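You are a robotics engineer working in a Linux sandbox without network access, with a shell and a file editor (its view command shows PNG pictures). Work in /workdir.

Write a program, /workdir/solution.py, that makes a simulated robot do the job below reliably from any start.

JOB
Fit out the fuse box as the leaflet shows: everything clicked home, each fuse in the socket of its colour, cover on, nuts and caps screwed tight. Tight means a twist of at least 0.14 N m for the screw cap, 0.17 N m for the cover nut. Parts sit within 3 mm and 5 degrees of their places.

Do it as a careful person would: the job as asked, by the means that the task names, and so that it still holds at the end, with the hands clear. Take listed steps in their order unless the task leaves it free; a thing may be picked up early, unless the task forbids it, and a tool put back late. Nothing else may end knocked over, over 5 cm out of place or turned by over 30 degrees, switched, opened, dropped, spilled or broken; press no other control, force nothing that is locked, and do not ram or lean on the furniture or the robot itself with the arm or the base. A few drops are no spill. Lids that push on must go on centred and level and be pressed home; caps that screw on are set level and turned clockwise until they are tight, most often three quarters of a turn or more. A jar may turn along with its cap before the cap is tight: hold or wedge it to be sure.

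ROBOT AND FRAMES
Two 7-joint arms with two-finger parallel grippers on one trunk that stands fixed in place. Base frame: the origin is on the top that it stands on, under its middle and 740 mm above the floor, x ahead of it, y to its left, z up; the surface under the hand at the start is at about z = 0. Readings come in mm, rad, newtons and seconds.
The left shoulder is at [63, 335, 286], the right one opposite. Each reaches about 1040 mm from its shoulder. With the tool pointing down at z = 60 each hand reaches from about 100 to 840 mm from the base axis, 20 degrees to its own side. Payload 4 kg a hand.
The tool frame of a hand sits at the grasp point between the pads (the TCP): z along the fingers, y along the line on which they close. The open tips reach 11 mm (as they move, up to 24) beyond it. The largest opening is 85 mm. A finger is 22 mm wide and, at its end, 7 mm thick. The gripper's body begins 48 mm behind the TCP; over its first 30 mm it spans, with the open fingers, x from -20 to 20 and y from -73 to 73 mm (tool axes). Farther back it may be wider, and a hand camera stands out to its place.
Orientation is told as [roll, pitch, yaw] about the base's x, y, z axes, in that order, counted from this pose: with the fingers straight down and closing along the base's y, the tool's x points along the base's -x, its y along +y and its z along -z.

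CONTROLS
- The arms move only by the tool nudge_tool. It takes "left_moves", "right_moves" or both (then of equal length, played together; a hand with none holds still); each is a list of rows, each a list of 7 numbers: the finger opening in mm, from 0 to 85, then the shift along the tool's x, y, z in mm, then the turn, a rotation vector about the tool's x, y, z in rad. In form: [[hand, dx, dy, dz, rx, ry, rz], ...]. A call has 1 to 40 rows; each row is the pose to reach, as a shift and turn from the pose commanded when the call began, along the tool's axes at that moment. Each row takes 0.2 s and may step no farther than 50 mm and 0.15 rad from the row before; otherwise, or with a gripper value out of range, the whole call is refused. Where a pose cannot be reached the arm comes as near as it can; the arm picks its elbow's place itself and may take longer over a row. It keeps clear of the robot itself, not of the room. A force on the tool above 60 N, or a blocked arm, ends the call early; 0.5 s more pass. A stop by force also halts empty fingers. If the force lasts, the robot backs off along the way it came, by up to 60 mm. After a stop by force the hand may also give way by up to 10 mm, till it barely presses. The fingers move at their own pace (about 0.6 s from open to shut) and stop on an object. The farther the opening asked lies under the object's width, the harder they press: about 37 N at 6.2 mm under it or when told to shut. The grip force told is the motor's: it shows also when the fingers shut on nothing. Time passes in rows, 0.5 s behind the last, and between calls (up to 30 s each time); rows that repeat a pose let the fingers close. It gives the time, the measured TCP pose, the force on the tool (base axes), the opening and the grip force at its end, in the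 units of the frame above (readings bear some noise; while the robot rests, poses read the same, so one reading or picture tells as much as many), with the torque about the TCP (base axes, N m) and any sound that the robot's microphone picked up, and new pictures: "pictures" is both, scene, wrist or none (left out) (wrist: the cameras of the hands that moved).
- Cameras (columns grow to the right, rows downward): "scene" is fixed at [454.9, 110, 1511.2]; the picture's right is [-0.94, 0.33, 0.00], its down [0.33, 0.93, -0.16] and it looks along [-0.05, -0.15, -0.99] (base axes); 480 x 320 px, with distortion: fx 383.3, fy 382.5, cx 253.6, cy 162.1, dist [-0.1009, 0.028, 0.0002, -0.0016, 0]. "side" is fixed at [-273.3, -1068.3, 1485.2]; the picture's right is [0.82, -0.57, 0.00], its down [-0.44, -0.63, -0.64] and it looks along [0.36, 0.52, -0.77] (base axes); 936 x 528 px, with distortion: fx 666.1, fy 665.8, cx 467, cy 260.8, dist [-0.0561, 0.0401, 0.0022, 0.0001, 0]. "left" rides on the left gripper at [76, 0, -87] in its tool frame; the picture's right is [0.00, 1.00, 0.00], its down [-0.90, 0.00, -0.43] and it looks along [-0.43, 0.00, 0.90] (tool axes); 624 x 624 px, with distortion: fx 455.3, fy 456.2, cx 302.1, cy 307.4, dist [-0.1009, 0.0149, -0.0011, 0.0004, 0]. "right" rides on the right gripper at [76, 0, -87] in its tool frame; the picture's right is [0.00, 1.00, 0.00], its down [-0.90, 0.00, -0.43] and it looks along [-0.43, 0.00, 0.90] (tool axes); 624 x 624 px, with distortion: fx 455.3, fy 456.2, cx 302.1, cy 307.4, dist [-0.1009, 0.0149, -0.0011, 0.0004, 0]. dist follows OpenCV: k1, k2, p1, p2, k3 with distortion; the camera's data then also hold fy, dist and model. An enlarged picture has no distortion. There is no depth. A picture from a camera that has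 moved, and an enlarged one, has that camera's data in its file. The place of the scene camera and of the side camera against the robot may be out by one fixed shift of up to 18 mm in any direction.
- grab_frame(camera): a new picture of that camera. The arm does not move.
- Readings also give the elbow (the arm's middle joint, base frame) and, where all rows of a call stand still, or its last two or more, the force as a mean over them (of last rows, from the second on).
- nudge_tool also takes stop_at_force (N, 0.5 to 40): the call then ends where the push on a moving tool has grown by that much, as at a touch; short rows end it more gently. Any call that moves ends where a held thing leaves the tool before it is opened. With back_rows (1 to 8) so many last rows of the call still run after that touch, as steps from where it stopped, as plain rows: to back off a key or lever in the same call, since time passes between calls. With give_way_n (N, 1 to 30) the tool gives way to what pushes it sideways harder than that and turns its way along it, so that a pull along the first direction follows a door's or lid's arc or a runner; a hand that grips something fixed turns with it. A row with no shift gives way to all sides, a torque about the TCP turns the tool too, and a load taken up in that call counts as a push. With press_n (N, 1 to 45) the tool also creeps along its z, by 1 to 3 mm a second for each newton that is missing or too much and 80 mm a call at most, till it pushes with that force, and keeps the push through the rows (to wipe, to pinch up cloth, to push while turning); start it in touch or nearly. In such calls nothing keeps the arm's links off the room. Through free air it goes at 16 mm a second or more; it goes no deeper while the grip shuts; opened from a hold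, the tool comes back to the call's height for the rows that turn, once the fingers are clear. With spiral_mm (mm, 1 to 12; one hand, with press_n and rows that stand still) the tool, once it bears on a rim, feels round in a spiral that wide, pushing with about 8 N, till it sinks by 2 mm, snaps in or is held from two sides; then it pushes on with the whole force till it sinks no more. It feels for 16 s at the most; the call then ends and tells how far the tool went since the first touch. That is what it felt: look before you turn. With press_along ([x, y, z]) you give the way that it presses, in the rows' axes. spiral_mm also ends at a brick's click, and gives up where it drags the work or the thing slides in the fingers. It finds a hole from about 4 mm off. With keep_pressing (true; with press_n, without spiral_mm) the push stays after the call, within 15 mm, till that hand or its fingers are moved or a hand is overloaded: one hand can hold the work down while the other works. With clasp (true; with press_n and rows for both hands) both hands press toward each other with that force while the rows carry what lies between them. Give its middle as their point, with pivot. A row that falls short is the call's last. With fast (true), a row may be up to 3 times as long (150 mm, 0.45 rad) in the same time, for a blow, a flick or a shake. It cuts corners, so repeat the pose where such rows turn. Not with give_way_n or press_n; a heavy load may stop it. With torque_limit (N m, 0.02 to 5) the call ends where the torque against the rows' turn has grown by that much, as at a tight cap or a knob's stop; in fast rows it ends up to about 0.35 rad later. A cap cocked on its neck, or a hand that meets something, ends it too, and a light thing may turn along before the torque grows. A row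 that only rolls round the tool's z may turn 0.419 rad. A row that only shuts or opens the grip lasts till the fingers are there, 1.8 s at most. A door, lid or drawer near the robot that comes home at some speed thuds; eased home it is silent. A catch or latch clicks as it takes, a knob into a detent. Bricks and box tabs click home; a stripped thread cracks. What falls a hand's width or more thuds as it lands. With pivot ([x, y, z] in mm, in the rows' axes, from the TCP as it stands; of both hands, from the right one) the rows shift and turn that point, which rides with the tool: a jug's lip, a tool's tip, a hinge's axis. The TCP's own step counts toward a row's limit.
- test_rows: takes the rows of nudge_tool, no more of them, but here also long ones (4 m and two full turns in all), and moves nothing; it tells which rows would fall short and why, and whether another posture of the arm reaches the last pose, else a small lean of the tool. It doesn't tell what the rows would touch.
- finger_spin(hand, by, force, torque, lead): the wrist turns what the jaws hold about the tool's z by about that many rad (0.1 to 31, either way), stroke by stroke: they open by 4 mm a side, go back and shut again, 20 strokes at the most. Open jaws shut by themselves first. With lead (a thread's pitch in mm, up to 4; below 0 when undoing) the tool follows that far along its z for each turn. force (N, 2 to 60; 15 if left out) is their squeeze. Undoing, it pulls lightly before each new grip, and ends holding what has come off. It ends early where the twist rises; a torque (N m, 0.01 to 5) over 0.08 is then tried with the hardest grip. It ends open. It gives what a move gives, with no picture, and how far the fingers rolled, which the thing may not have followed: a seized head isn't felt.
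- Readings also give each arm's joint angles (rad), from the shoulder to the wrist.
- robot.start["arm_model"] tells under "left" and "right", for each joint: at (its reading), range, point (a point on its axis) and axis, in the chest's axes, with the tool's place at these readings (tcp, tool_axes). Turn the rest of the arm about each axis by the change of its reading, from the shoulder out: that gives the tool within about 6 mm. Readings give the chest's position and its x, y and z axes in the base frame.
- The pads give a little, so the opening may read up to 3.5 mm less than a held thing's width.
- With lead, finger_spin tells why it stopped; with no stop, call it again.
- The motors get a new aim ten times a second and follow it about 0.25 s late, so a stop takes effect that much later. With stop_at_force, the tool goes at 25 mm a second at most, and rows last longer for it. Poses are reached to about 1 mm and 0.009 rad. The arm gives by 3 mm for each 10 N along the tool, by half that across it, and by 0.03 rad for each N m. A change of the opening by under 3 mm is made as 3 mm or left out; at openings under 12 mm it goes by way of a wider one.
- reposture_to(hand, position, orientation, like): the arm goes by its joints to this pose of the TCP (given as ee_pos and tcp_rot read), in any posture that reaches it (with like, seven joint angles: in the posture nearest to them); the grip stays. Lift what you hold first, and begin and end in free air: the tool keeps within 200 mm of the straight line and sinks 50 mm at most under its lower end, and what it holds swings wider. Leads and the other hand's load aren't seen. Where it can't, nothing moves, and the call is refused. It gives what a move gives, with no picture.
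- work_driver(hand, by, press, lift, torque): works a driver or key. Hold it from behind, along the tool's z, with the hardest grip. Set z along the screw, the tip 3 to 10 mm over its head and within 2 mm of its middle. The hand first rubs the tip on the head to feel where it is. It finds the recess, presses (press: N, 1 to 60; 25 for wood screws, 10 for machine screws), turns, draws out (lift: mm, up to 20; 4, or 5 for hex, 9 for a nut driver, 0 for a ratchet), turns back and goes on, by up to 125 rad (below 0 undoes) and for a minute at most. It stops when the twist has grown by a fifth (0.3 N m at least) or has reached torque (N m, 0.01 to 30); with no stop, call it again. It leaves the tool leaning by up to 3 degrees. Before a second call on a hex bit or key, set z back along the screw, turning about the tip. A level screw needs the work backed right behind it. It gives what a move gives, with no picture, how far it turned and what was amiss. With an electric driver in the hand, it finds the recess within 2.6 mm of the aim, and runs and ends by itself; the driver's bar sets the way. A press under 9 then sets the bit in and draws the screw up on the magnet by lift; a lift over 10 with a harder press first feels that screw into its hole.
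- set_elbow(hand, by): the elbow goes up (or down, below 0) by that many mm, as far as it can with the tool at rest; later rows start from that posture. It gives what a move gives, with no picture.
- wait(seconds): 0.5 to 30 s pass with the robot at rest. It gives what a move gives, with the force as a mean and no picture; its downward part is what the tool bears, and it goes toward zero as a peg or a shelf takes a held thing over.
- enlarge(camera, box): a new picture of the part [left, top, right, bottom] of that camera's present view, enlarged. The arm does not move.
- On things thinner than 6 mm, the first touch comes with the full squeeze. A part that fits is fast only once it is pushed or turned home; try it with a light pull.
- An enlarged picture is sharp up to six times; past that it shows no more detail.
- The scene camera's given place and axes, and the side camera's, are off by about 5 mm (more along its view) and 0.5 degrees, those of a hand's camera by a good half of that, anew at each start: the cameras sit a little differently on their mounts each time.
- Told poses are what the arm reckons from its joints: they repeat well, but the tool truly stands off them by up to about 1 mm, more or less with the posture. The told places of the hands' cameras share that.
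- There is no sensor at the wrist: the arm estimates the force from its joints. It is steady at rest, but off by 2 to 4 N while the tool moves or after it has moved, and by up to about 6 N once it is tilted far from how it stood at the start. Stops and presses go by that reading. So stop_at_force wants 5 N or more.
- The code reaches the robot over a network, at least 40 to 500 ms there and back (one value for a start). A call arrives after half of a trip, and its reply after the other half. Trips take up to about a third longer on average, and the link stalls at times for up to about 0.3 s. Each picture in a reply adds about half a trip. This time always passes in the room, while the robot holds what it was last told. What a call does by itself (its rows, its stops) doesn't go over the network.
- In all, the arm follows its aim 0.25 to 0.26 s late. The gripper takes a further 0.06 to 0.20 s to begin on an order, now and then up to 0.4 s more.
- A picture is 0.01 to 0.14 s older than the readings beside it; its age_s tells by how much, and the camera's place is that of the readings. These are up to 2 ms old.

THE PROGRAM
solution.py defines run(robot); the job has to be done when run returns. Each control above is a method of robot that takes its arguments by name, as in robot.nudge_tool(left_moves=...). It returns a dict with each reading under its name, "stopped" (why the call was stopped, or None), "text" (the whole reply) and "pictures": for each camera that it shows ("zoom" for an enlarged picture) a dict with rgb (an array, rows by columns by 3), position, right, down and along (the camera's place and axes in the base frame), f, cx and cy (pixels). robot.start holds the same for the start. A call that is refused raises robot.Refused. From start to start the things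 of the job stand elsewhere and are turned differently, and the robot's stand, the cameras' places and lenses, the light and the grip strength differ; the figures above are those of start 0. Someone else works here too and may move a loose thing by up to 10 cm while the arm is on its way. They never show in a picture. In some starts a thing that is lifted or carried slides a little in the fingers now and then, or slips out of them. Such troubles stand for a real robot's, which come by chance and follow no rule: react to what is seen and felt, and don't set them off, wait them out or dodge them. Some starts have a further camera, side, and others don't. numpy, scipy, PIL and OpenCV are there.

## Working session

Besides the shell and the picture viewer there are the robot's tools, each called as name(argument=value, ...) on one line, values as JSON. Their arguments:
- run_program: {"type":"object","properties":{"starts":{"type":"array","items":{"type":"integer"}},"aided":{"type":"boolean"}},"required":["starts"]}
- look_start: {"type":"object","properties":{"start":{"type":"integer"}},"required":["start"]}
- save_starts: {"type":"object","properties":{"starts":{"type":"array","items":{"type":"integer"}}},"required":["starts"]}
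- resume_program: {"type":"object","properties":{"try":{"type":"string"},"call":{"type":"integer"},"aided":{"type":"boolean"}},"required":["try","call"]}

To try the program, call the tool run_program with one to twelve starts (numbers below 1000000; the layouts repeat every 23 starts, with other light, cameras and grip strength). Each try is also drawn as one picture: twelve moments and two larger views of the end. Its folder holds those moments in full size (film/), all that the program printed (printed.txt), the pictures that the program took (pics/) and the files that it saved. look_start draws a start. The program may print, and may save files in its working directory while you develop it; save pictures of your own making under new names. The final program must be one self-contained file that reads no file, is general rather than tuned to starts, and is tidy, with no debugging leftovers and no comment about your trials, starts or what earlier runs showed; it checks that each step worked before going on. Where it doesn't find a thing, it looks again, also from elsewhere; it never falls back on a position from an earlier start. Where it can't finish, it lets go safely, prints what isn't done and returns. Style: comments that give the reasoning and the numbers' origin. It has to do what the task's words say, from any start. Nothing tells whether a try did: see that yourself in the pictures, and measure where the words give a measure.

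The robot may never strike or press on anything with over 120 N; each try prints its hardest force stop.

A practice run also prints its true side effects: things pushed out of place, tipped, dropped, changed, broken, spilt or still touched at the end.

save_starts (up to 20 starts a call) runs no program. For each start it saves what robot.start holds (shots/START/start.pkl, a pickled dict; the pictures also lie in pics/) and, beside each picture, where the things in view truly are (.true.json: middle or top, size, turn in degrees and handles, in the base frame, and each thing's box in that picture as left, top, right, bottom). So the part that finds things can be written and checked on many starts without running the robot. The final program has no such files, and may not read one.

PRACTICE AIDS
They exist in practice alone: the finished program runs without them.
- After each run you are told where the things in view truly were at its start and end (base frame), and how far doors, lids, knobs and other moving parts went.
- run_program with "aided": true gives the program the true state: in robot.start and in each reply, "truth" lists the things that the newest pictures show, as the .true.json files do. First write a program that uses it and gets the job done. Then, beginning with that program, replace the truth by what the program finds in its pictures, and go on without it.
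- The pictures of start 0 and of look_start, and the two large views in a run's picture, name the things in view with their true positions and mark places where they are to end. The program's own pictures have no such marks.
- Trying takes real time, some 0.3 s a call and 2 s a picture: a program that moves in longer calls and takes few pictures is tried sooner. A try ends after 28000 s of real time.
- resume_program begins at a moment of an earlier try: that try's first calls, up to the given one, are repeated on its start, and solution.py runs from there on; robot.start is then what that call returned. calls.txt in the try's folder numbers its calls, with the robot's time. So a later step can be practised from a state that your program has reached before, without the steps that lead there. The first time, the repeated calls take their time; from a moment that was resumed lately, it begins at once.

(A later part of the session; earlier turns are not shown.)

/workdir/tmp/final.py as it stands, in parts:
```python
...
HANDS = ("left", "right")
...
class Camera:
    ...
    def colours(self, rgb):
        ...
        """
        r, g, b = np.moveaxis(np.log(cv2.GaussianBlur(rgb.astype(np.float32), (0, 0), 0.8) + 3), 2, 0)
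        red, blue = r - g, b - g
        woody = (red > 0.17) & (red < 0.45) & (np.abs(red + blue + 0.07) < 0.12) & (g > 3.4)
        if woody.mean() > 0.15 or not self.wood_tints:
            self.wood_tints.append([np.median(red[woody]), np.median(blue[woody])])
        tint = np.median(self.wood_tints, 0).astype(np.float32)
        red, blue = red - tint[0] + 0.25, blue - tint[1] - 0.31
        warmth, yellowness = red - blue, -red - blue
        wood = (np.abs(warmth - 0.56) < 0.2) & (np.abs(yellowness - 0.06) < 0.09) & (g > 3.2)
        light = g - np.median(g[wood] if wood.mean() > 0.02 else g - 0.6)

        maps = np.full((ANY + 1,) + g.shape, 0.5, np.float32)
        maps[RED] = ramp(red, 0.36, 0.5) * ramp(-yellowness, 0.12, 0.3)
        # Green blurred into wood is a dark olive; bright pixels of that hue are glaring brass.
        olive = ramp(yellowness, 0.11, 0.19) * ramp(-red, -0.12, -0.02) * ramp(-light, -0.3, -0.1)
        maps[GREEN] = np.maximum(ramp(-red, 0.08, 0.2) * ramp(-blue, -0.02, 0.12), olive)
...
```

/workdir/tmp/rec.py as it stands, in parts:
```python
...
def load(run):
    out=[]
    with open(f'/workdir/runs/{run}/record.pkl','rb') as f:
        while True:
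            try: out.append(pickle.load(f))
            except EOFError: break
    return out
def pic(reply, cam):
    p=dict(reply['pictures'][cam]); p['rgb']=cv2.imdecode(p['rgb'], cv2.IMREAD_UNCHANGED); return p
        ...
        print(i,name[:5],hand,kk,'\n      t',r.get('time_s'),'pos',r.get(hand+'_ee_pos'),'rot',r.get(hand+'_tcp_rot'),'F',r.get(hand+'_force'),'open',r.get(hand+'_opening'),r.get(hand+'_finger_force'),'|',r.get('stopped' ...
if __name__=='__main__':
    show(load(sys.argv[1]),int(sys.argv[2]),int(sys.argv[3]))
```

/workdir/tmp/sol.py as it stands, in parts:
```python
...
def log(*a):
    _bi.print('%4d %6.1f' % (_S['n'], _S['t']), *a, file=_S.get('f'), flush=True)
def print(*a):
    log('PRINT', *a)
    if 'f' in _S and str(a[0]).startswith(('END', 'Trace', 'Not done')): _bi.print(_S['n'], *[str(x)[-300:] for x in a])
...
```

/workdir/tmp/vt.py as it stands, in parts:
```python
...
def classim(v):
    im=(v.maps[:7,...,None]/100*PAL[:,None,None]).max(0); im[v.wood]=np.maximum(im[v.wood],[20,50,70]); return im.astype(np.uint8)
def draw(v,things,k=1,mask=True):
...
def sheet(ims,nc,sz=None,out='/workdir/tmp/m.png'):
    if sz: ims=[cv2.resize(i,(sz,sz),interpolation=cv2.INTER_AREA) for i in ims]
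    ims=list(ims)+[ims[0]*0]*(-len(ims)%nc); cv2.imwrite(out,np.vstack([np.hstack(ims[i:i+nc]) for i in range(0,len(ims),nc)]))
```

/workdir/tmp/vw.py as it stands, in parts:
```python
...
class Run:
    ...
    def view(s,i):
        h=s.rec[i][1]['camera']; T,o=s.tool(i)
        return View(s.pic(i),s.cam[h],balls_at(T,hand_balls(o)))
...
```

```bash
cd /workdir/tmp; cat vw.py; cat rv.py | head -30; cat vt.py | head -50; python rec.py 028_start243 60 85 | cut -c1-150
```

```text
"""views from a recorded run, with the run's calibration (parsed from printed.txt)"""
import re
from vt import *
from rec import load, pic
class Run:
    def __init__(s, run):
        s.rec=load(run); s.new=int(run[:3])>18; import os; f=f'/workdir/runs/{run}/log.txt'; s.text=open(f if os.path.exists(f) else f'/workdir/runs/{run}/printed.txt').read(); s.cam={h:Camera() for h in HANDS}; s.box={}
        for m in re.finditer(r'(\d+) +[\d.]+ +mount \[(.*?)\] \[(.*?)\] box \[(.*?)\]',s.text.split('EXTRA')[0]):
            h=s.rec[int(m[1])][1]['camera']; f=lambda t:np.array(t.split(),float)
            s.cam[h].mount=pose(f(m[2]),Rotation.from_rotvec(f(m[3])/1000).as_matrix()); s.box[h]=f(m[4])
        for i,(n,k,r) in enumerate(s.rec[:40]):
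            if n=='grab_frame': s.view(i)
    def tool(s,i,h=None):
        h=h or s.rec[i][1]['camera']
        while isinstance(s.rec[i][2],str) or h+'_ee_pos' not in s.rec[i][2]: i-=1
        r=s.rec[i][2]; return pose(r[h+'_ee_pos'],rpy(r[h+'_tcp_rot'])), r[h+'_opening']
    def view(s,i):
        h=s.rec[i][1]['camera']; T,o=s.tool(i)
        return View(s.pic(i),s.cam[h],balls_at(T,hand_balls(o)))
    def pic(s,i):
        h=s.rec[i][1]['camera']; p=pic(s.rec[i][2],h)
        if s.new: p['position']=placed(s.tool(i)[0],(inverse(s.tool(0,h)[0])@camera_pose(s.rec[0][2]['pictures'][h]))[:3,3])
        return p
def crop(v,things,centre,half=100,k=3,others=()):
    im=draw(v,things,k); u=(v.project(centre)*k).astype(int); im=cv2.copyMakeBorder(im,*[half*k]*4,cv2.BORDER_CONSTANT)
    return im[u[1]:u[1]+2*half*k,u[0]:u[0]+2*half*k]
import sys; sys.path.insert(0,'/workdir/tmp')
from rec import *
# rv.py run call call ... -> tmp/m.png
rec=load(sys.argv[1]); ims=[]
for c in map(int,sys.argv[2:]):
    r=rec[c][2]; cam=list(r['pictures'])[0]; im=pic(r,cam)['rgb'][:,:,::-1].copy(); im=cv2.resize(im,(624,624)); cv2.putText(im,str(c),(5,20),0,.7,(0,255,255),2); ims.append(im)
nc=min(len(ims),2 if len(ims)<5 else 3)
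if nc==3: ims=[cv2.resize(i,(480,480),interpolation=cv2.INTER_AREA) for i in ims]
ims+= [ims[0]*0]*(-len(ims)%nc); cv2.imwrite('/workdir/tmp/m.png',np.vstack([np.hstack(ims[i:i+nc]) for i in range(0,len(ims),nc)]))
import sys,pickle,json,time
sys.path.insert(0,'/workdir/tmp')
from sol import *
from builtins import print
np.set_printoptions(precision=2,suppress=True,linewidth=170)
def rpy(r): return Rotation.from_euler('xyz',r).as_matrix()@TOOL_DOWN
def handballs(p,R,op):
    b=hand_balls(op); return np.c_[placed(pose(p,R),b[:,:3]),b[:,3]]
def startview(n,h,cam=None):
    st=pickle.load(open(f'/workdir/shots/{n}/start.pkl','rb'))
    return View(st['pictures'][h],cam or Camera(),handballs(st[h+'_ee_pos'],rpy(st[h+'_tcp_rot']),85))
def shotview(s,cam=None): return View(s['pic'],cam or Camera(),handballs(*s['pose'],s['opening']))
PAL=np.array([[0,0,255],[0,255,0],[255,0,0],[0,220,255],[0,0,0],[255,255,255],[120,0,120]])
def classim(v):
    im=(v.maps[:7,...,None]/100*PAL[:,None,None]).max(0); im[v.wood]=np.maximum(im[v.wood],[20,50,70]); return im.astype(np.uint8)
def draw(v,things,k=1,mask=True):
    im=np.clip(v.smooth[:,:,::-1]/SHADES,0,255).astype(np.uint8).copy()
    if mask:
        c,_=cv2.findContours(v.blocked,cv2.RETR_LIST,cv2.CHAIN_APPROX_NONE); cv2.drawContours(im,c,-1,(0,255,0),1)
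    im=cv2.resize(im,None,fx=k,fy=k,interpolation=cv2.INTER_CUBIC)
    for t in things:
        P=placed(t.T,t.shape.outline(placed(inverse(t.T),v.eye))[0]); P=P[v.unhidden(P,things)]
        for u in ((v.project(P)+.5)*k-.5).round().astype(int): im[max(u[1],0):u[1]+1+(k>1 or v.focal[0]>900)*(1+(v.focal[0]>900)),max(u[0],0):u[0]+1+(k>1 or v.focal[0]>900)*(1+(v.focal[0]>900))]=(255,0,255)
        if hasattr(t,'kind'): u=(v.project(t.centre)*k).astype(int); cv2.putText(im,'%s %.2f'%(t.kind.name[:9],t.quality),(int(u[0])-20,int(u[1])-14*k),0,.42,(255,255,0),1)
    return im
def sheet(ims,nc,sz=None,out='/workdir/tmp/m.png'):
    if sz: ims=[cv2.resize(i,(sz,sz),interpolation=cv2.INTER_AREA) for i in ims]
    ims=list(ims)+[ims[0]*0]*(-len(ims)%nc); cv2.imwrite(out,np.vstack([np.hstack(ims[i:i+nc]) for i in range(0,len(ims),nc)]))
60 grab_frame right
61 repos right {'position': [77.42, 143.54, 419.11], 'orientation': [0.0, 0.45, -1.05]} 
      t 213.7 pos [77.2, 143.8, 419.3] rot [-0.002, 0.443, -1.05] F [-1.5, -1.1, -0.4] open 85.2 0.1 | None None
62 grab_frame right
63 repos right {'position': [461.62, -81.92, 419.11], 'orientation': [0.0, 0.45, -3.14]} 
      t 220.6 pos [462.0, -81.9, 418.9] rot [-0.001, 0.445, 3.142] F [-0.4, -0.6, -0.9] open 85.2 0.1 | None None
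64 grab_frame right
65 repos right {'position': [143.28, -445.84, 419.11], 'orientation': [0.0, 0.45, 1.57]} 
      t 226.6 pos [143.1, -445.9, 419.0] rot [-0.005, 0.447, 1.571] F [0.5, 0.8, 0.0] open 85.2 0.0 | None None
66 grab_frame right
67 repos right {'position': [531.92, -315.93, 419.11], 'orientation': [0.0, 0.45, 2.62]} 
      t 230.6 pos [532.0, -315.4, 418.8] rot [0.002, 0.445, 2.624] F [0.4, -2.0, -0.8] open 85.2 0.1 | None None
68 grab_frame right
69 repos right {'position': [240.11, 233.05, 142.77], 'orientation': [-0.0, -0.0, 2.62]} 
      t 237.9 pos [239.6, 233.0, 142.5] rot [0.002, 0.002, 2.618] F [1.0, -0.7, 0.1] open 85.2 0.1 | None None
70 grab_frame right
71 grab_frame right
72 repos right {'position': [637.77, 93.19, 617.05], 'orientation': [-1.01, -0.18, 2.09]} 
      t 247.2 pos [639.0, 92.8, 617.3] rot [-1.007, -0.187, 2.086] F [-1.5, -2.4, -3.3] open 85.2 0.1 | None None
73 repos right {'position': [465.54, -328.85, 1122.4], 'orientation': [-2.05, -0.2, 1.67]} 
      t 249.5 pos [466.7, -329.0, 1121.8] rot [-2.049, -0.199, 1.674] F [-3.6, -2.6, -2.6] open 85.2 0.0 | None None
74 repos left {'position': [641.69, 56.24, 981.65], 'orientation': [2.41, 0.83, -0.91]} 
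      t 254.1 pos [641.3, 55.7, 981.8] rot [2.412, 0.824, -0.915] F [-0.1, 2.2, 3.9] open 85.2 0.1 | None None
75 repos left {'position': [308.94, -93.64, 310.15], 'orientation': [-0.25, 0.56, -2.74]} 
      t 258.6 pos [308.8, -93.7, 310.2] rot [-0.253, 0.555, -2.742] F [-1.2, -1.4, -1.0] open 85.2 0.0 | None None
76 grab_frame left
77 repos left {'position': [308.74, 49.2, 329.25], 'orientation': [0.23, 0.31, -2.53]} 
      t 261.6 pos [308.9, 49.7, 329.6] rot [0.23, 0.311, -2.527] F [0.2, -0.7, -1.1] open 85.2 0.1 | None None
78 grab_frame left
79 repos left {'position': [569.95, 100.95, 953.86], 'orientation': [2.75, 1.11, -0.71]} 
      t 276.0 pos [570.2, 101.3, 953.8] rot [2.744, 1.11, -0.714] F [-0.1, 3.9, 3.5] open 85.2 0.0 | None None
80 repos left {'position': [465.61, 328.55, 1122.33], 'orientation': [-2.06, 0.24, 1.45]} 
      t 280.7 pos [465.8, 328.5, 1121.9] rot [-2.056, 0.236, 1.447] F [-1.6, 3.7, 2.1] open 85.2 0.1 | None None
81 repos right {'position': [637.68, 93.48, 616.66], 'orientation': [-0.93, -0.51, 1.85]} 
      t 283.2 pos [638.1, 94.0, 616.3] rot [-0.927, -0.506, 1.848] F [-2.2, -3.4, -1.7] open 85.2 0.1 | None None
82 repos right {'position': [239.41, 232.91, 142.8], 'orientation': [-0.0, 0.0, 1.83]} 
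      t 285.6 pos [239.2, 232.3, 142.3] rot [0.0, 0.002, 1.833] F [0.4, -0.3, 0.6] open 85.2 0.0 | None None
83 grab_frame right
84 grab_frame right
85 repos right {'position': [637.79, 92.81, 616.43], 'orientation': [-0.89, -0.59, 1.78]} 
      t 293.2 pos [638.3, 93.0, 616.7] rot [-0.885, -0.59, 1.775] F [-1.8, -3.4, -3.0] open 85.2 0.0 | None None
```

```bash
cd /workdir/tmp; cat > t70.py <<'EOF'
from vw import *
R=Run('028_start243')
ims=[]
for c in (11,26,50,70):
    v=R.view(c); h=R.rec[c][1]['camera']
    ims+=[draw(v,[]),classim(v)]
    print(c,h,np.round(R.cam[h].wood_tints,2).tolist())
sheet(ims,4,400)
EOF
python t70.py; sed -n 330,490p ../src/d_vision.py
```

```text
11 right [[0.3400000035762787, -0.3400000035762787], [0.30000001192092896, -0.30000001192092896], [0.3100000023841858, -0.30000001192092896], [0.3199999928474426, -0.3100000023841858], [0.30000001192092896, -0.30000001192092896]]
26 left [[0.23999999463558197, -0.28999999165534973], [0.23000000417232513, -0.28999999165534973], [0.23999999463558197, -0.28999999165534973], [0.23999999463558197, -0.28999999165534973], [0.23000000417232513, -0.28999999165534973], [0.23000000417232513, -0.28999999165534973], [0.25999999046325684, -0.33000001311302185], [0.23999999463558197, -0.28999999165534973], [0.23000000417232513, -0.28999999165534973], [0.23999999463558197, -0.28999999165534973]]
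50 right [[0.3400000035762787, -0.3400000035762787], [0.30000001192092896, -0.30000001192092896], [0.3100000023841858, -0.30000001192092896], [0.3199999928474426, -0.3100000023841858], [0.30000001192092896, -0.30000001192092896], [0.41999998688697815, -0.38999998569488525]]
70 right [[0.3400000035762787, -0.3400000035762787], [0.30000001192092896, -0.30000001192092896], [0.3100000023841858, -0.30000001192092896], [0.3199999928474426, -0.3100000023841858], [0.30000001192092896, -0.30000001192092896], [0.41999998688697815, -0.38999998569488525], [0.3499999940395355, -0.3499999940395355]]
    turns = chance.normal(size=(count, 4)) * ([0.1, 0.1, 1, 1] if kind is COVER_KIND else 1)
    T = pose(chance.choice(places, count), Rotation.from_quat(turns).as_matrix())
    rounds = 11 if kind is COVER_KIND else 7  # the last step is 1 to 3 mm
    for step, survivors in zip(0.4 * 0.7 ** np.arange(rounds), np.geomspace(count, finalists, rounds).astype(int)):
        steps = step * SCATTER[:20]
        T = T[:, None] @ pose(shape.radius * steps[:, :3], Rotation.from_rotvec(turning * steps[:, 3:]).as_matrix())
        scores = np.array([colour_score(views, shape, tries @ pose(-shape.centre)) for tries in T])
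        T = T[range(len(T)), scores.argmax(1)][np.argsort(-scores.max(1))[:survivors]]
    return [Part(kind, middle @ pose(-shape.centre), flat=False) for middle in T]


def best_match(views, guesses, least_seen):
    """The part that best explains the pictures, from guesses that are fitted to their edges,
    with the number of pixels that it explains; or (None, 0).  Its quality is that in the last
    picture, where the share least_seen of it must show."""
    def odds(part):
        if not part.flat:  # with its greater freedom it can be made to fit better by chance
            return 0.8
        if part.T[2, 2] > -0.9:
            return 1
        # From afar a part on its head looks like one on its foot, which is far more common.
        # From close by, a nut on its head fits both models alike, and an upright one only its own.
        return 0.5 if views[-1].depth(part.centre) > 300 else 1.3 if part.kind is NUT_KIND else 0.8

    def clearance(kind, T):
        return gap(balls_at(T, kind.balls * [1, 1, 1, 0]), [BENCH_TOP, *views[-1].known], MAST)

    scored = [(odds(guess) * colour_score(views, guess.shape, guess.T), guess) for guess in guesses]
    best, most, enough = None, 0, max(10, 0.6 * max(score for score, _ in scored))
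    for guess in (guess for score, guess in scored if score > enough):
        shape, spread, explained = guess.shape, ON_BENCH if guess.flat else LOOSE, 0
        reach = np.clip(6 * views[-1].focal[0] / views[-1].depth(guess.centre), 4, 20)  # 6 mm
        T, support = fit_edges(views, shape, guess.T, spread, reach)
        for view in views:
            if len(views) > 1:  # each picture's place is off by its own mm or so
                T_there, support = fit_edges([view], shape, T, np.minimum(spread, NEARLY), 3)
            score, purity, shown = colour_match(view, shape, T if len(views) == 1 else T_there)
            explained += odds(guess) * score * support ** 2
        explained *= 1 - 0.6 * ramp(-clearance(guess.kind, T), 3, 7)  # it can't be sunk into another thing
        if shown > least_seen and explained > most:
            best, most = Part(guess.kind, T, support * ramp(purity, 0.05, 0.45), views, guess.flat), explained
    if best and not best.flat:
        # The pictures give its height to a few mm only; what it rests on gives it better.
        lifted = raised(best.T, np.arange(-4, 5, 0.5))
        lowest = np.argmax(clearance(best.kind, lifted) > -0.3)
        if lowest > 0:
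            best.T, _ = fit_edges(views, best.shape, lifted[lowest], LOOSE * [1, 1, 0.01, 0.05, 0.05, 0.05], 5)
    return best, most


def stands_alone(view, part):
    """Whether there is mostly bare wood round a part, so that it isn't a piece of something
    larger.  What can't be seen counts half."""
    inner = np.pad(view.tops([part]) > 0, 3).astype(np.uint8)
    ring = np.argwhere(cv2.dilate(inner, np.ones((7, 7), np.uint8)) > inner) - 3
    index, inside = view.lookup(ring[:, ::-1])
    return inside.mean() > 0.9 and np.where(view.hidden_under[index] > 0, 0.5, ~view.wood[index]).mean() < 0.22


GOOD = 0.5  # true matches come out over 0.6, chance ones under 0.4


def find_parts(view, kinds, wanted, least=GOOD):
    """Parts of these kinds that lie on the bench in a picture, apart from the things it heeds.
    wanted tells for points whether to search there; least is the quality asked for."""
    matches = [best_match([view], flat_guesses([view], kind, place, 2), 0.7)
               for kind in kinds for place in seeds(view, kind, wanted)]
    parts = []
    for part, _ in sorted(matches, key=lambda m: -m[1]):
        if part and part.quality > least and stands_alone(view, part):
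            if colour_match(view, part.shape, part.T)[2] > 0.6:  # else a better match has explained these pixels
                parts.append(part)
                view.heed([*view.known, part])
    return parts


def find_again(views, part):
    """A part near where it is believed to be, in pictures of which the last is a close one; or None."""
    guesses = [part, *flat_guesses(views, part.kind, part.centre, 24)] if part.flat else [part]
    seen, explained = best_match(views, guesses, 0.3)
    if len(views) > 1 and not (seen and seen.flat and seen.quality > 0.6):
        other, more = best_match(views, free_guesses(views, part.kind, [part.centre]), 0.3)
        seen = other if more > explained else seen
    if seen and seen.kind in MODULES:  # from afar it may have been taken for another one
        seen, _ = best_match(views, [Part(kind, seen.T @ pose(R=turn(2, yaw)), flat=seen.flat)
                                     for kind in MODULES for yaw in circle(2)], 0.3)
    return seen if seen and seen.kind is part.kind else None


def find_fallen(views, earlier, kind, known):
    """A part of this kind that has come into view since earlier pictures were taken from the
    same places, wherever and however it lies; or None."""
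    views, masks = zip(*(view.changes_since(before) for view, before in zip(views, earlier)))
    views, matches = [view.heed(known) for view in views], [(None, 0)]
    for view, mask in zip(views, masks):
        for patch in sorted(blobs(mask, 150), key=len)[-3:]:
            places = view.on_level(patch.mean(0), np.arange(10, 125, 5)[:, None])
            # Along that ray, only places that have changed in the other pictures too will do.
            for other, other_mask in zip(views, masks):
                index, _ = other.lookup(other.project(places))
                places = places[(other_mask[index] > 0) | (other.hidden_under[index] > places[:, 2])]
            if len(places):
                matches.append(best_match(views, free_guesses(views, kind, places), 0))
    return max(matches, key=lambda match: match[1])[0]


def find_box(view):
    """The box's pose, by the blue and green floors of its two bar pockets; or None."""
    def pockets(colour):
        return [view.on_level(patch, FLOOR).mean(0) for patch in
                blobs(cv2.dilate(((view.maps[colour] > 50) & (view.blocked == 0)).astype(np.uint8),
                                 np.ones((5, 5), np.uint8)), 200)]

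    best, most = None, GOOD
    for blue, green in itertools.product(pockets(BLUE), pockets(GREEN)):
        if abs(length(green - blue) - 2 * POCKET_X) < 14:
            R = turn(2, np.arctan2(*(green - blue)[1::-1]))
            T = pose(((green + blue) / 2 - RAIL_Y * R[:, 1]) * [1, 1, 0], R)
            T, support = fit_edges([view], BOX, T, LEVEL * [1, 1, 2, 1, 1, 1], 12)
            if support > most:
                best, most = T, support
    return best


def find_leaflet(views, box):
    """The pose of the leaflet's stand, by where its board ends and the wood begins; or None."""
    # Points along the lower edge and up both sides, each with its step into the board.
    rim = np.array([(x, 0, 0, 0, 0, 10) for x in range(-200, 201, 25)]
                   + [(210 * side, 0, z, -10 * side, 0, 0) for z in range(15, 250, 25) for side in (-1, 1)], float)
    grid = np.array(list(itertools.product(range(-200, 201, 12), range(-60, 101, 10), np.arange(-0.3, 0.31, 0.04))))

    def board(place):  # from x, y and yaw
        return box @ pose(place * [1, 1, 0] + [0, LEAFLET_Y, 0], turn(2, place[..., 2])) @ LEAFLET_LEAN

    inner, outer = (placed(board(grid), rim[:, :3] + way * rim[:, 3:]) for way in (1, -1))
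    hits = 0
    for view in views:
        wood = [view.wood[view.lookup(view.project(points))[0]].astype(int) for points in (inner, outer)]
        hits += (view.open_to(inner) & view.open_to(outer)) * (wood[1] - wood[0])
    best = hits.sum(1) >= hits.sum(1).max() - 3
    T, support = fit_edges(views, LEAFLET, board(grid[best].mean(0)), ON_BENCH, 14)
    side_hits = hits[best][:, rim[:, 3] != 0].sum(1).mean()
    log("   leaflet", (inverse(box) @ T)[:2, 3].round(), "yaw %.3f" % (inverse(box) @ T)[1, 0], "support %.2f" % support, "hits %.0f" % side_hits, "moved", (T - board(grid[best].mean(0)))[:2, 3].round())  # dev
    # Without a good stretch of a side in view, it could be anywhere along its lower edge.
    return T @ inverse(LEAFLET_LEAN) if support > 0.3 and side_hits > 12 else None


def read_labels(views, box):
    """The colours of the sockets from left to right, by the labels in front of them."""
    patch = np.array(list(itertools.product(range(-10, 11, 2), (-3, 0, 3), [FLOOR + 0.3])))
    scores = np.zeros((len(SOCKET_AT), ANY + 1))
    for view, (i, (x, _)) in itertools.product(views, enumerate(SOCKET_AT)):
        points = placed(box, patch + [x, LABEL_Y, 0])
        points = points[view.unhidden(points, [Thing(BOX, box)])]
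        scores[i] += view.maps[(slice(None), *view.lookup(view.project(points))[0])].sum(1)
    return max(itertools.permutations(FUSES), key=lambda order: scores[range(len(order)), order].sum())
```

View /workdir/tmp/m.png

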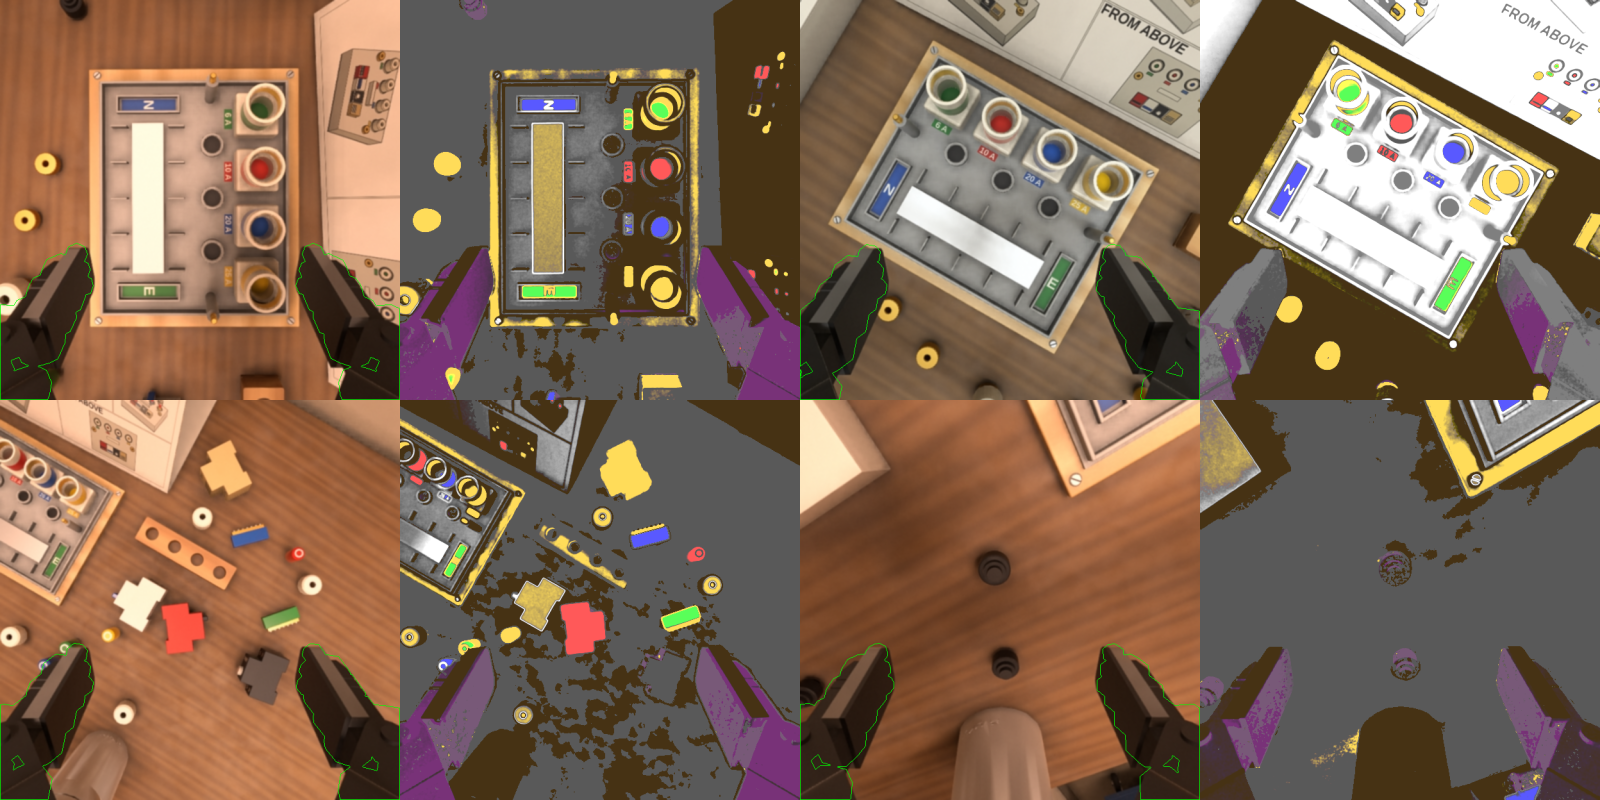

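save_starts(starts=[1000,1001,1002,1003,1004,1005,1006,1007,1008,1009,1010,1011,1012,1013,1014,1015,1016,1017,1018,1019])

```text
shots/1000: start.pkl, pics/000_scene.true.json, pics/000_right.true.json, pics/000_left.true.json, pics/000_side.true.json
shots/1001: start.pkl, pics/000_scene.true.json, pics/000_right.true.json, pics/000_left.true.json, pics/000_side.true.json
shots/1002: start.pkl, pics/000_scene.true.json, pics/000_right.true.json, pics/000_left.true.json, pics/000_side.true.json
shots/1003: start.pkl, pics/000_scene.true.json, pics/000_right.true.json, pics/000_left.true.json, pics/000_side.true.json
shots/1004: start.pkl, pics/000_scene.true.json, pics/000_right.true.json, pics/000_left.true.json, pics/000_side.true.json
shots/1005: start.pkl, pics/000_scene.true.json, pics/000_right.true.json, pics/000_left.true.json, pics/000_side.true.json
shots/1006: start.pkl, pics/000_scene.true.json, pics/000_right.true.json, pics/000_left.true.json, pics/000_side.true.json
shots/1007: start.pkl, pics/000_scene.true.json, pics/000_right.true.json, pics/000_left.true.json, pics/000_side.true.json
shots/1008: start.pkl, pics/000_scene.true.json, pics/000_right.true.json, pics/000_left.true.json, pics/000_side.true.json
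shots/1009: start.pkl, pics/000_scene.true.json, pics/000_right.true.json, pics/000_left.true.json, pics/000_side.true.json
shots/1010: start.pkl, pics/000_scene.true.json, pics/000_right.true.json, pics/000_left.true.json, pics/000_side.true.json
shots/1011: start.pkl, pics/000_scene.true.json, pics/000_right.true.json, pics/000_left.true.json, pics/000_side.true.json
shots/1012: start.pkl, pics/000_scene.true.json, pics/000_right.true.json, pics/000_left.true.json, pics/000_side.true.json
shots/1013: start.pkl, pics/000_scene.true.json, pics/000_right.true.json, pics/000_left.true.json, pics/000_side.true.json
shots/1014: start.pkl, pics/000_scene.true.json, pics/000_right.true.json, pics/000_left.true.json, pics/000_side.true.json
shots/1015: start.pkl, pics/000_scene.true.json, pics/000_right.true.json, pics/000_left.true.json, pics/000_side.true.json
shots/1016: start.pkl, pics/000_scene.true.json, pics/000_right.true.json, pics/000_left.true.json, pics/000_side.true.json
shots/1017: start.pkl, pics/000_scene.true.json, pics/000_right.true.json, pics/000_left.true.json, pics/000_side.true.json
shots/1018: start.pkl, pics/000_scene.true.json, pics/000_right.true.json, pics/000_left.true.json, pics/000_side.true.json
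shots/1019: start.pkl, pics/000_scene.true.json, pics/000_right.true.json, pics/000_left.true.json, pics/000_side.true.json
```

```bash
cd /workdir; ls shots | tr '\n' ' '; ls runs/*/record.pkl | wc -l; du -sh runs shots; df -h . | tail -1
```

```text
0 1 10 1000 1001 1002 1003 1004 1005 1006 1007 1008 1009 1010 1011 1012 1013 1014 1015 1016 1017 1018 1019 11 12 13 14 15 16 17 18 19 2 20 21 22 3 4 5 6 7 8 9 89
11G	runs
260M	shots
/dev/vda        252G   13G   69G  16% /
```

```bash
cd /workdir/tmp; cat > t71.py <<'EOF'
from vt import *
import glob,os
from rec import pic
def starts():
    seen=set()
    for d in sorted(glob.glob('/workdir/shots/*')):
        n=int(d.split('/')[-1]); seen.add(n); yield n,pickle.load(open(d+'/start.pkl','rb'))
    for f in sorted(glob.glob('/workdir/runs/*/record.pkl')):
        n=int(f.split('start')[1].split('/')[0])
        if n in seen: continue
        try: st=pickle.load(open(f,'rb'))[2]
        except Exception: continue
        seen.add(n); st['pictures']={c:pic(st,c) for c in st['pictures']}; yield n,st
def mode(red,blue):
    H,e1,e2=np.histogram2d(red,blue,bins=100,range=[[-.5,1.],[-1.,.5]]); H=cv2.GaussianBlur(H,(0,0),1.5)
    i,j=np.unravel_index(H.argmax(),H.shape); return e1[i]+.0075,e2[j]+.0075
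if __name__=='__main__':
    out=[]
    for n,st in starts():
        for h in HANDS:
            rgb=st['pictures'][h]['rgb']
            r,g,b=np.moveaxis(np.log(cv2.GaussianBlur(rgb.astype(np.float32),(0,0),.8)+3),2,0)
            m=(g>3.4); m[380:]=False
            red,blue=(r-g)[m],(b-g)[m]
            w=red-blue
            # wood: the warmer half
            t=mode(red[w>np.percentile(w,60)],blue[w>np.percentile(w,60)])
            near=(np.abs(red-t[0])<.06)&(np.abs(blue-t[1])<.06)
            out.append((n,h,*t,np.exp(np.median(g[m][near])),near.mean(),cv2.resize(rgb,(156,156),interpolation=cv2.INTER_AREA)))
    pickle.dump(out,open('tints.pkl','wb'))
    print(len(out))
    A=np.array([o[2:6] for o in out]); print(np.percentile(A,[0,2,10,50,90,98,100],axis=0))
    print('yellowness',np.percentile(-A[:,0]-A[:,1],[0,2,10,50,90,98,100]))
    out.sort(key=lambda o:o[2]-o[3]); pick=out[:10]+out[-10:]
    out.sort(key=lambda o:o[2]+o[3]); pick+=out[:5]+out[-5:]
    out.sort(key=lambda o:o[4]); pick+=out[:5]+out[-5:]
    ims=[]
    for o in pick:
        im=o[6][:,:,::-1].copy(); cv2.putText(im,'%d%s %.2f %.2f'%(o[0],o[1][0],o[2],o[3]),(2,12),0,.42,(0,255,255),1); ims.append(im)
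    sheet(ims,10)
EOF
python t71.py
```

```text
158
[[  0.15  -0.44  45.75   0.19]
 [  0.17  -0.39  61.88   0.2 ]
 [  0.22  -0.38  69.6    0.25]
 [  0.26  -0.32  95.46   0.39]
 [  0.3   -0.27 123.55   0.53]
 [  0.33  -0.24 141.38   0.65]
 [  0.47  -0.23 146.79   0.75]]
yellowness [-0.03  0.    0.03  0.06  0.11  0.14  0.14]
```

View /workdir/tmp/m.png

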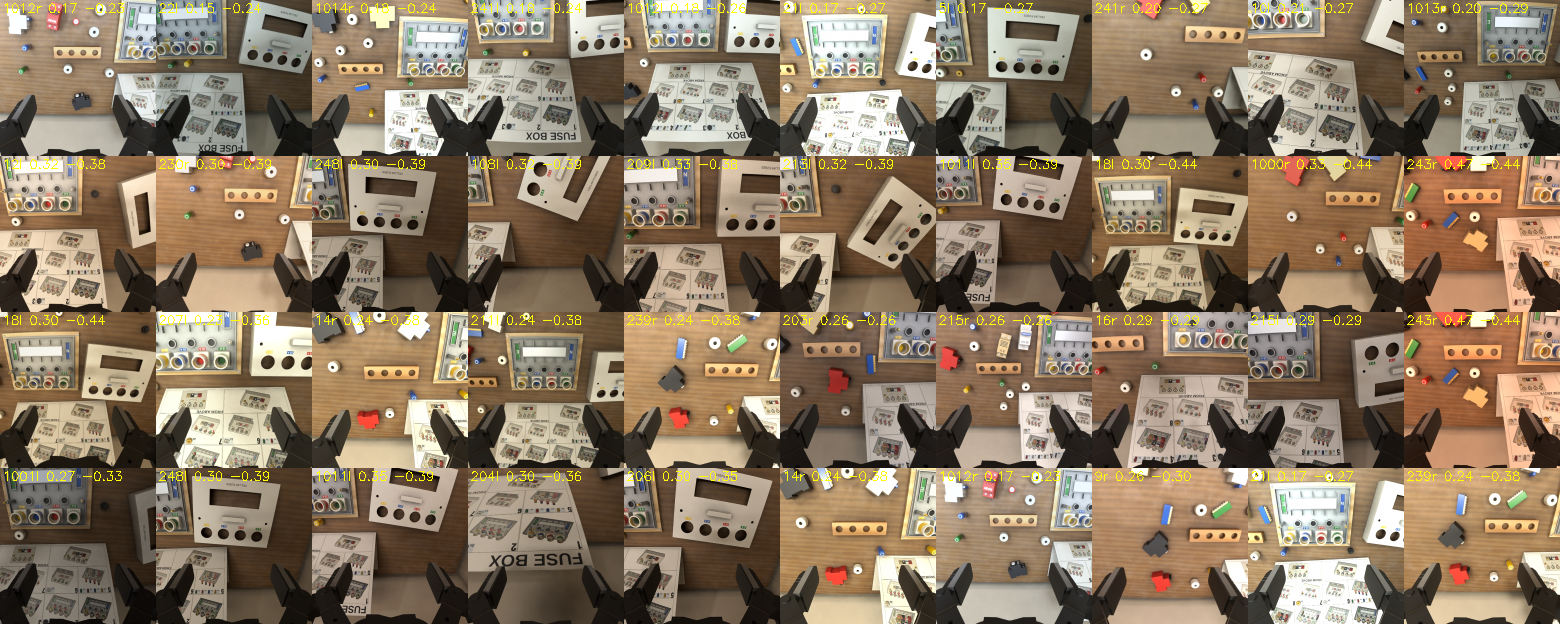

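save_starts(starts=[1020,1021,1022,1023,1024,1025,1026,1027,1028,1029,1030,1031,1032,1033,1034,1035,1036,1037,1038,1039])

```text
shots/1020: start.pkl, pics/000_scene.true.json, pics/000_right.true.json, pics/000_left.true.json, pics/000_side.true.json
shots/1021: start.pkl, pics/000_scene.true.json, pics/000_right.true.json, pics/000_left.true.json, pics/000_side.true.json
shots/1022: start.pkl, pics/000_scene.true.json, pics/000_right.true.json, pics/000_left.true.json, pics/000_side.true.json
shots/1023: start.pkl, pics/000_scene.true.json, pics/000_right.true.json, pics/000_left.true.json, pics/000_side.true.json
shots/1024: start.pkl, pics/000_scene.true.json, pics/000_right.true.json, pics/000_left.true.json, pics/000_side.true.json
shots/1025: start.pkl, pics/000_scene.true.json, pics/000_right.true.json, pics/000_left.true.json, pics/000_side.true.json
shots/1026: start.pkl, pics/000_scene.true.json, pics/000_right.true.json, pics/000_left.true.json, pics/000_side.true.json
shots/1027: start.pkl, pics/000_scene.true.json, pics/000_right.true.json, pics/000_left.true.json, pics/000_side.true.json
shots/1028: start.pkl, pics/000_scene.true.json, pics/000_right.true.json, pics/000_left.true.json, pics/000_side.true.json
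shots/1029: start.pkl, pics/000_scene.true.json, pics/000_right.true.json, pics/000_left.true.json, pics/000_side.true.json
shots/1030: start.pkl, pics/000_scene.true.json, pics/000_right.true.json, pics/000_left.true.json, pics/000_side.true.json
shots/1031: start.pkl, pics/000_scene.true.json, pics/000_right.true.json, pics/000_left.true.json, pics/000_side.true.json
shots/1032: start.pkl, pics/000_scene.true.json, pics/000_right.true.json, pics/000_left.true.json, pics/000_side.true.json
shots/1033: start.pkl, pics/000_scene.true.json, pics/000_right.true.json, pics/000_left.true.json, pics/000_side.true.json
shots/1034: start.pkl, pics/000_scene.true.json, pics/000_right.true.json, pics/000_left.true.json, pics/000_side.true.json
shots/1035: start.pkl, pics/000_scene.true.json, pics/000_right.true.json, pics/000_left.true.json, pics/000_side.true.json
shots/1036: start.pkl, pics/000_scene.true.json, pics/000_right.true.json, pics/000_left.true.json, pics/000_side.true.json
shots/1037: start.pkl, pics/000_scene.true.json, pics/000_right.true.json, pics/000_left.true.json, pics/000_side.true.json
shots/1038: start.pkl, pics/000_scene.true.json, pics/000_right.true.json, pics/000_left.true.json, pics/000_side.true.json
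shots/1039: start.pkl, pics/000_scene.true.json, pics/000_right.true.json, pics/000_left.true.json, pics/000_side.true.json
```

save_starts(starts=[1040,1041,1042,1043,1044,1045,1046,1047,1048,1049,1050,1051,1052,1053,1054,1055,1056,1057,1058,1059])

```text
shots/1040: start.pkl, pics/000_scene.true.json, pics/000_right.true.json, pics/000_left.true.json, pics/000_side.true.json
shots/1041: start.pkl, pics/000_scene.true.json, pics/000_right.true.json, pics/000_left.true.json, pics/000_side.true.json
shots/1042: start.pkl, pics/000_scene.true.json, pics/000_right.true.json, pics/000_left.true.json, pics/000_side.true.json
shots/1043: start.pkl, pics/000_scene.true.json, pics/000_right.true.json, pics/000_left.true.json, pics/000_side.true.json
shots/1044: start.pkl, pics/000_scene.true.json, pics/000_right.true.json, pics/000_left.true.json, pics/000_side.true.json
shots/1045: start.pkl, pics/000_scene.true.json, pics/000_right.true.json, pics/000_left.true.json, pics/000_side.true.json
shots/1046: start.pkl, pics/000_scene.true.json, pics/000_right.true.json, pics/000_left.true.json, pics/000_side.true.json
shots/1047: start.pkl, pics/000_scene.true.json, pics/000_right.true.json, pics/000_left.true.json, pics/000_side.true.json
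shots/1048: start.pkl, pics/000_scene.true.json, pics/000_right.true.json, pics/000_left.true.json, pics/000_side.true.json
shots/1049: start.pkl, pics/000_scene.true.json, pics/000_right.true.json, pics/000_left.true.json, pics/000_side.true.json
shots/1050: start.pkl, pics/000_scene.true.json, pics/000_right.true.json, pics/000_left.true.json, pics/000_side.true.json
shots/1051: start.pkl, pics/000_scene.true.json, pics/000_right.true.json, pics/000_left.true.json, pics/000_side.true.json
shots/1052: start.pkl, pics/000_scene.true.json, pics/000_right.true.json, pics/000_left.true.json, pics/000_side.true.json
shots/1053: start.pkl, pics/000_scene.true.json, pics/000_right.true.json, pics/000_left.true.json, pics/000_side.true.json
shots/1054: start.pkl, pics/000_scene.true.json, pics/000_right.true.json, pics/000_left.true.json, pics/000_side.true.json
shots/1055: start.pkl, pics/000_scene.true.json, pics/000_right.true.json, pics/000_left.true.json, pics/000_side.true.json
shots/1056: start.pkl, pics/000_scene.true.json, pics/000_right.true.json, pics/000_left.true.json, pics/000_side.true.json
shots/1057: start.pkl, pics/000_scene.true.json, pics/000_right.true.json, pics/000_left.true.json, pics/000_side.true.json
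shots/1058: start.pkl, pics/000_scene.true.json, pics/000_right.true.json, pics/000_left.true.json, pics/000_side.true.json
shots/1059: start.pkl, pics/000_scene.true.json, pics/000_right.true.json, pics/000_left.true.json, pics/000_side.true.json
```

save_starts(starts=[1060,1061,1062,1063,1064,1065,1066,1067,1068,1069,1070,1071,1072,1073,1074,1075,1076,1077,1078,1079])

```text
shots/1060: start.pkl, pics/000_scene.true.json, pics/000_right.true.json, pics/000_left.true.json, pics/000_side.true.json
shots/1061: start.pkl, pics/000_scene.true.json, pics/000_right.true.json, pics/000_left.true.json, pics/000_side.true.json
shots/1062: start.pkl, pics/000_scene.true.json, pics/000_right.true.json, pics/000_left.true.json, pics/000_side.true.json
shots/1063: start.pkl, pics/000_scene.true.json, pics/000_right.true.json, pics/000_left.true.json, pics/000_side.true.json
shots/1064: start.pkl, pics/000_scene.true.json, pics/000_right.true.json, pics/000_left.true.json, pics/000_side.true.json
shots/1065: start.pkl, pics/000_scene.true.json, pics/000_right.true.json, pics/000_left.true.json, pics/000_side.true.json
shots/1066: start.pkl, pics/000_scene.true.json, pics/000_right.true.json, pics/000_left.true.json, pics/000_side.true.json
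shots/1067: start.pkl, pics/000_scene.true.json, pics/000_right.true.json, pics/000_left.true.json, pics/000_side.true.json
shots/1068: start.pkl, pics/000_scene.true.json, pics/000_right.true.json, pics/000_left.true.json, pics/000_side.true.json
shots/1069: start.pkl, pics/000_scene.true.json, pics/000_right.true.json, pics/000_left.true.json, pics/000_side.true.json
shots/1070: start.pkl, pics/000_scene.true.json, pics/000_right.true.json, pics/000_left.true.json, pics/000_side.true.json
shots/1071: start.pkl, pics/000_scene.true.json, pics/000_right.true.json, pics/000_left.true.json, pics/000_side.true.json
shots/1072: start.pkl, pics/000_scene.true.json, pics/000_right.true.json, pics/000_left.true.json, pics/000_side.true.json
shots/1073: start.pkl, pics/000_scene.true.json, pics/000_right.true.json, pics/000_left.true.json, pics/000_side.true.json
shots/1074: start.pkl, pics/000_scene.true.json, pics/000_right.true.json, pics/000_left.true.json, pics/000_side.true.json
shots/1075: start.pkl, pics/000_scene.true.json, pics/000_right.true.json, pics/000_left.true.json, pics/000_side.true.json
shots/1076: start.pkl, pics/000_scene.true.json, pics/000_right.true.json, pics/000_left.true.json, pics/000_side.true.json
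shots/1077: start.pkl, pics/000_scene.true.json, pics/000_right.true.json, pics/000_left.true.json, pics/000_side.true.json
shots/1078: start.pkl, pics/000_scene.true.json, pics/000_right.true.json, pics/000_left.true.json, pics/000_side.true.json
shots/1079: start.pkl, pics/000_scene.true.json, pics/000_right.true.json, pics/000_left.true.json, pics/000_side.true.json
```

save_starts(starts=[1080,1081,1082,1083,1084,1085,1086,1087,1088,1089,1090,1091,1092,1093,1094,1095,1096,1097,1098,1099])

```text
shots/1080: start.pkl, pics/000_scene.true.json, pics/000_right.true.json, pics/000_left.true.json, pics/000_side.true.json
shots/1081: start.pkl, pics/000_scene.true.json, pics/000_right.true.json, pics/000_left.true.json, pics/000_side.true.json
shots/1082: start.pkl, pics/000_scene.true.json, pics/000_right.true.json, pics/000_left.true.json, pics/000_side.true.json
shots/1083: start.pkl, pics/000_scene.true.json, pics/000_right.true.json, pics/000_left.true.json, pics/000_side.true.json
shots/1084: start.pkl, pics/000_scene.true.json, pics/000_right.true.json, pics/000_left.true.json, pics/000_side.true.json
shots/1085: start.pkl, pics/000_scene.true.json, pics/000_right.true.json, pics/000_left.true.json, pics/000_side.true.json
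shots/1086: start.pkl, pics/000_scene.true.json, pics/000_right.true.json, pics/000_left.true.json, pics/000_side.true.json
shots/1087: start.pkl, pics/000_scene.true.json, pics/000_right.true.json, pics/000_left.true.json, pics/000_side.true.json
shots/1088: start.pkl, pics/000_scene.true.json, pics/000_right.true.json, pics/000_left.true.json, pics/000_side.true.json
shots/1089: start.pkl, pics/000_scene.true.json, pics/000_right.true.json, pics/000_left.true.json, pics/000_side.true.json
shots/1090: start.pkl, pics/000_scene.true.json, pics/000_right.true.json, pics/000_left.true.json, pics/000_side.true.json
shots/1091: start.pkl, pics/000_scene.true.json, pics/000_right.true.json, pics/000_left.true.json, pics/000_side.true.json
shots/1092: start.pkl, pics/000_scene.true.json, pics/000_right.true.json, pics/000_left.true.json, pics/000_side.true.json
shots/1093: start.pkl, pics/000_scene.true.json, pics/000_right.true.json, pics/000_left.true.json, pics/000_side.true.json
shots/1094: start.pkl, pics/000_scene.true.json, pics/000_right.true.json, pics/000_left.true.json, pics/000_side.true.json
shots/1095: start.pkl, pics/000_scene.true.json, pics/000_right.true.json, pics/000_left.true.json, pics/000_side.true.json
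shots/1096: start.pkl, pics/000_scene.true.json, pics/000_right.true.json, pics/000_left.true.json, pics/000_side.true.json
shots/1097: start.pkl, pics/000_scene.true.json, pics/000_right.true.json, pics/000_left.true.json, pics/000_side.true.json
shots/1098: start.pkl, pics/000_scene.true.json, pics/000_right.true.json, pics/000_left.true.json, pics/000_side.true.json
shots/1099: start.pkl, pics/000_scene.true.json, pics/000_right.true.json, pics/000_left.true.json, pics/000_side.true.json
```

```bash
cd /workdir/tmp; python t71.py; cat > t72.py <<'EOF'
from vw import *
R=Run('028_start243')
for c in (11,50,70):
    rgb=R.pic(c)['rgb'].reshape(-1,3).astype(int)
    print(c,np.percentile(rgb,[99,99.9,100],axis=0).tolist())
    for lo in range(150,250,12):
        m=(rgb[:,1]>=lo)&(rgb[:,1]<lo+12)
        if m.sum()>100: print('  ',lo,m.sum(),np.median(rgb[m],0))
EOF
python t72.py
```

```text
318
[[  0.15  -0.44  45.75   0.18]
 [  0.18  -0.39  63.53   0.2 ]
 [  0.21  -0.38  71.56   0.25]
 [  0.26  -0.32  95.43   0.39]
 [  0.3   -0.27 122.81   0.54]
 [  0.33  -0.24 143.05   0.71]
 [  0.47  -0.23 160.18   0.77]]
yellowness [-0.03  0.    0.03  0.06  0.1   0.14  0.18]
11 [[255.0, 252.0, 225.0], [255.0, 253.0, 226.0], [255.0, 254.0, 227.0]]
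   150 22076 [203. 157. 126.]
   162 20551 [215. 167. 137.]
   174 15936 [235. 179. 146.]
   186 28078 [249. 189. 151.]
   198 6935 [255. 200. 161.]
   210 1736 [255.  215.  149.5]
   222 1069 [255. 227. 183.]
   234 1412 [255. 242. 206.]
   246 10612 [255. 251. 224.]
50 [[255.0, 244.0, 208.0], [255.0, 247.0, 214.0], [255.0, 250.0, 223.0]]
   150 12223 [206. 153. 115.]
   162 10010 [217. 168. 133.]
   174 8352 [233. 178. 137.]
   186 6998 [254. 193. 123.]
   198 6730 [255. 203. 164.]
   210 8602 [255. 215. 175.]
   222 1494 [255. 227. 192.]
   234 3325 [255. 244. 209.]
   246 2255 [255. 246. 212.]
70 [[255.0, 233.0, 194.0], [255.0, 237.0, 197.0], [255.0, 255.0, 230.0]]
   150 3035 [204. 155. 122.]
   162 2660 [213. 168. 142.]
   174 3980 [228. 180. 152.]
   186 4416 [254. 191. 132.]
   198 3951 [255. 204. 138.]
   210 4681 [255. 214. 146.]
   222 7595 [255. 231. 192.]
   234 3734 [255. 235. 195.]
```

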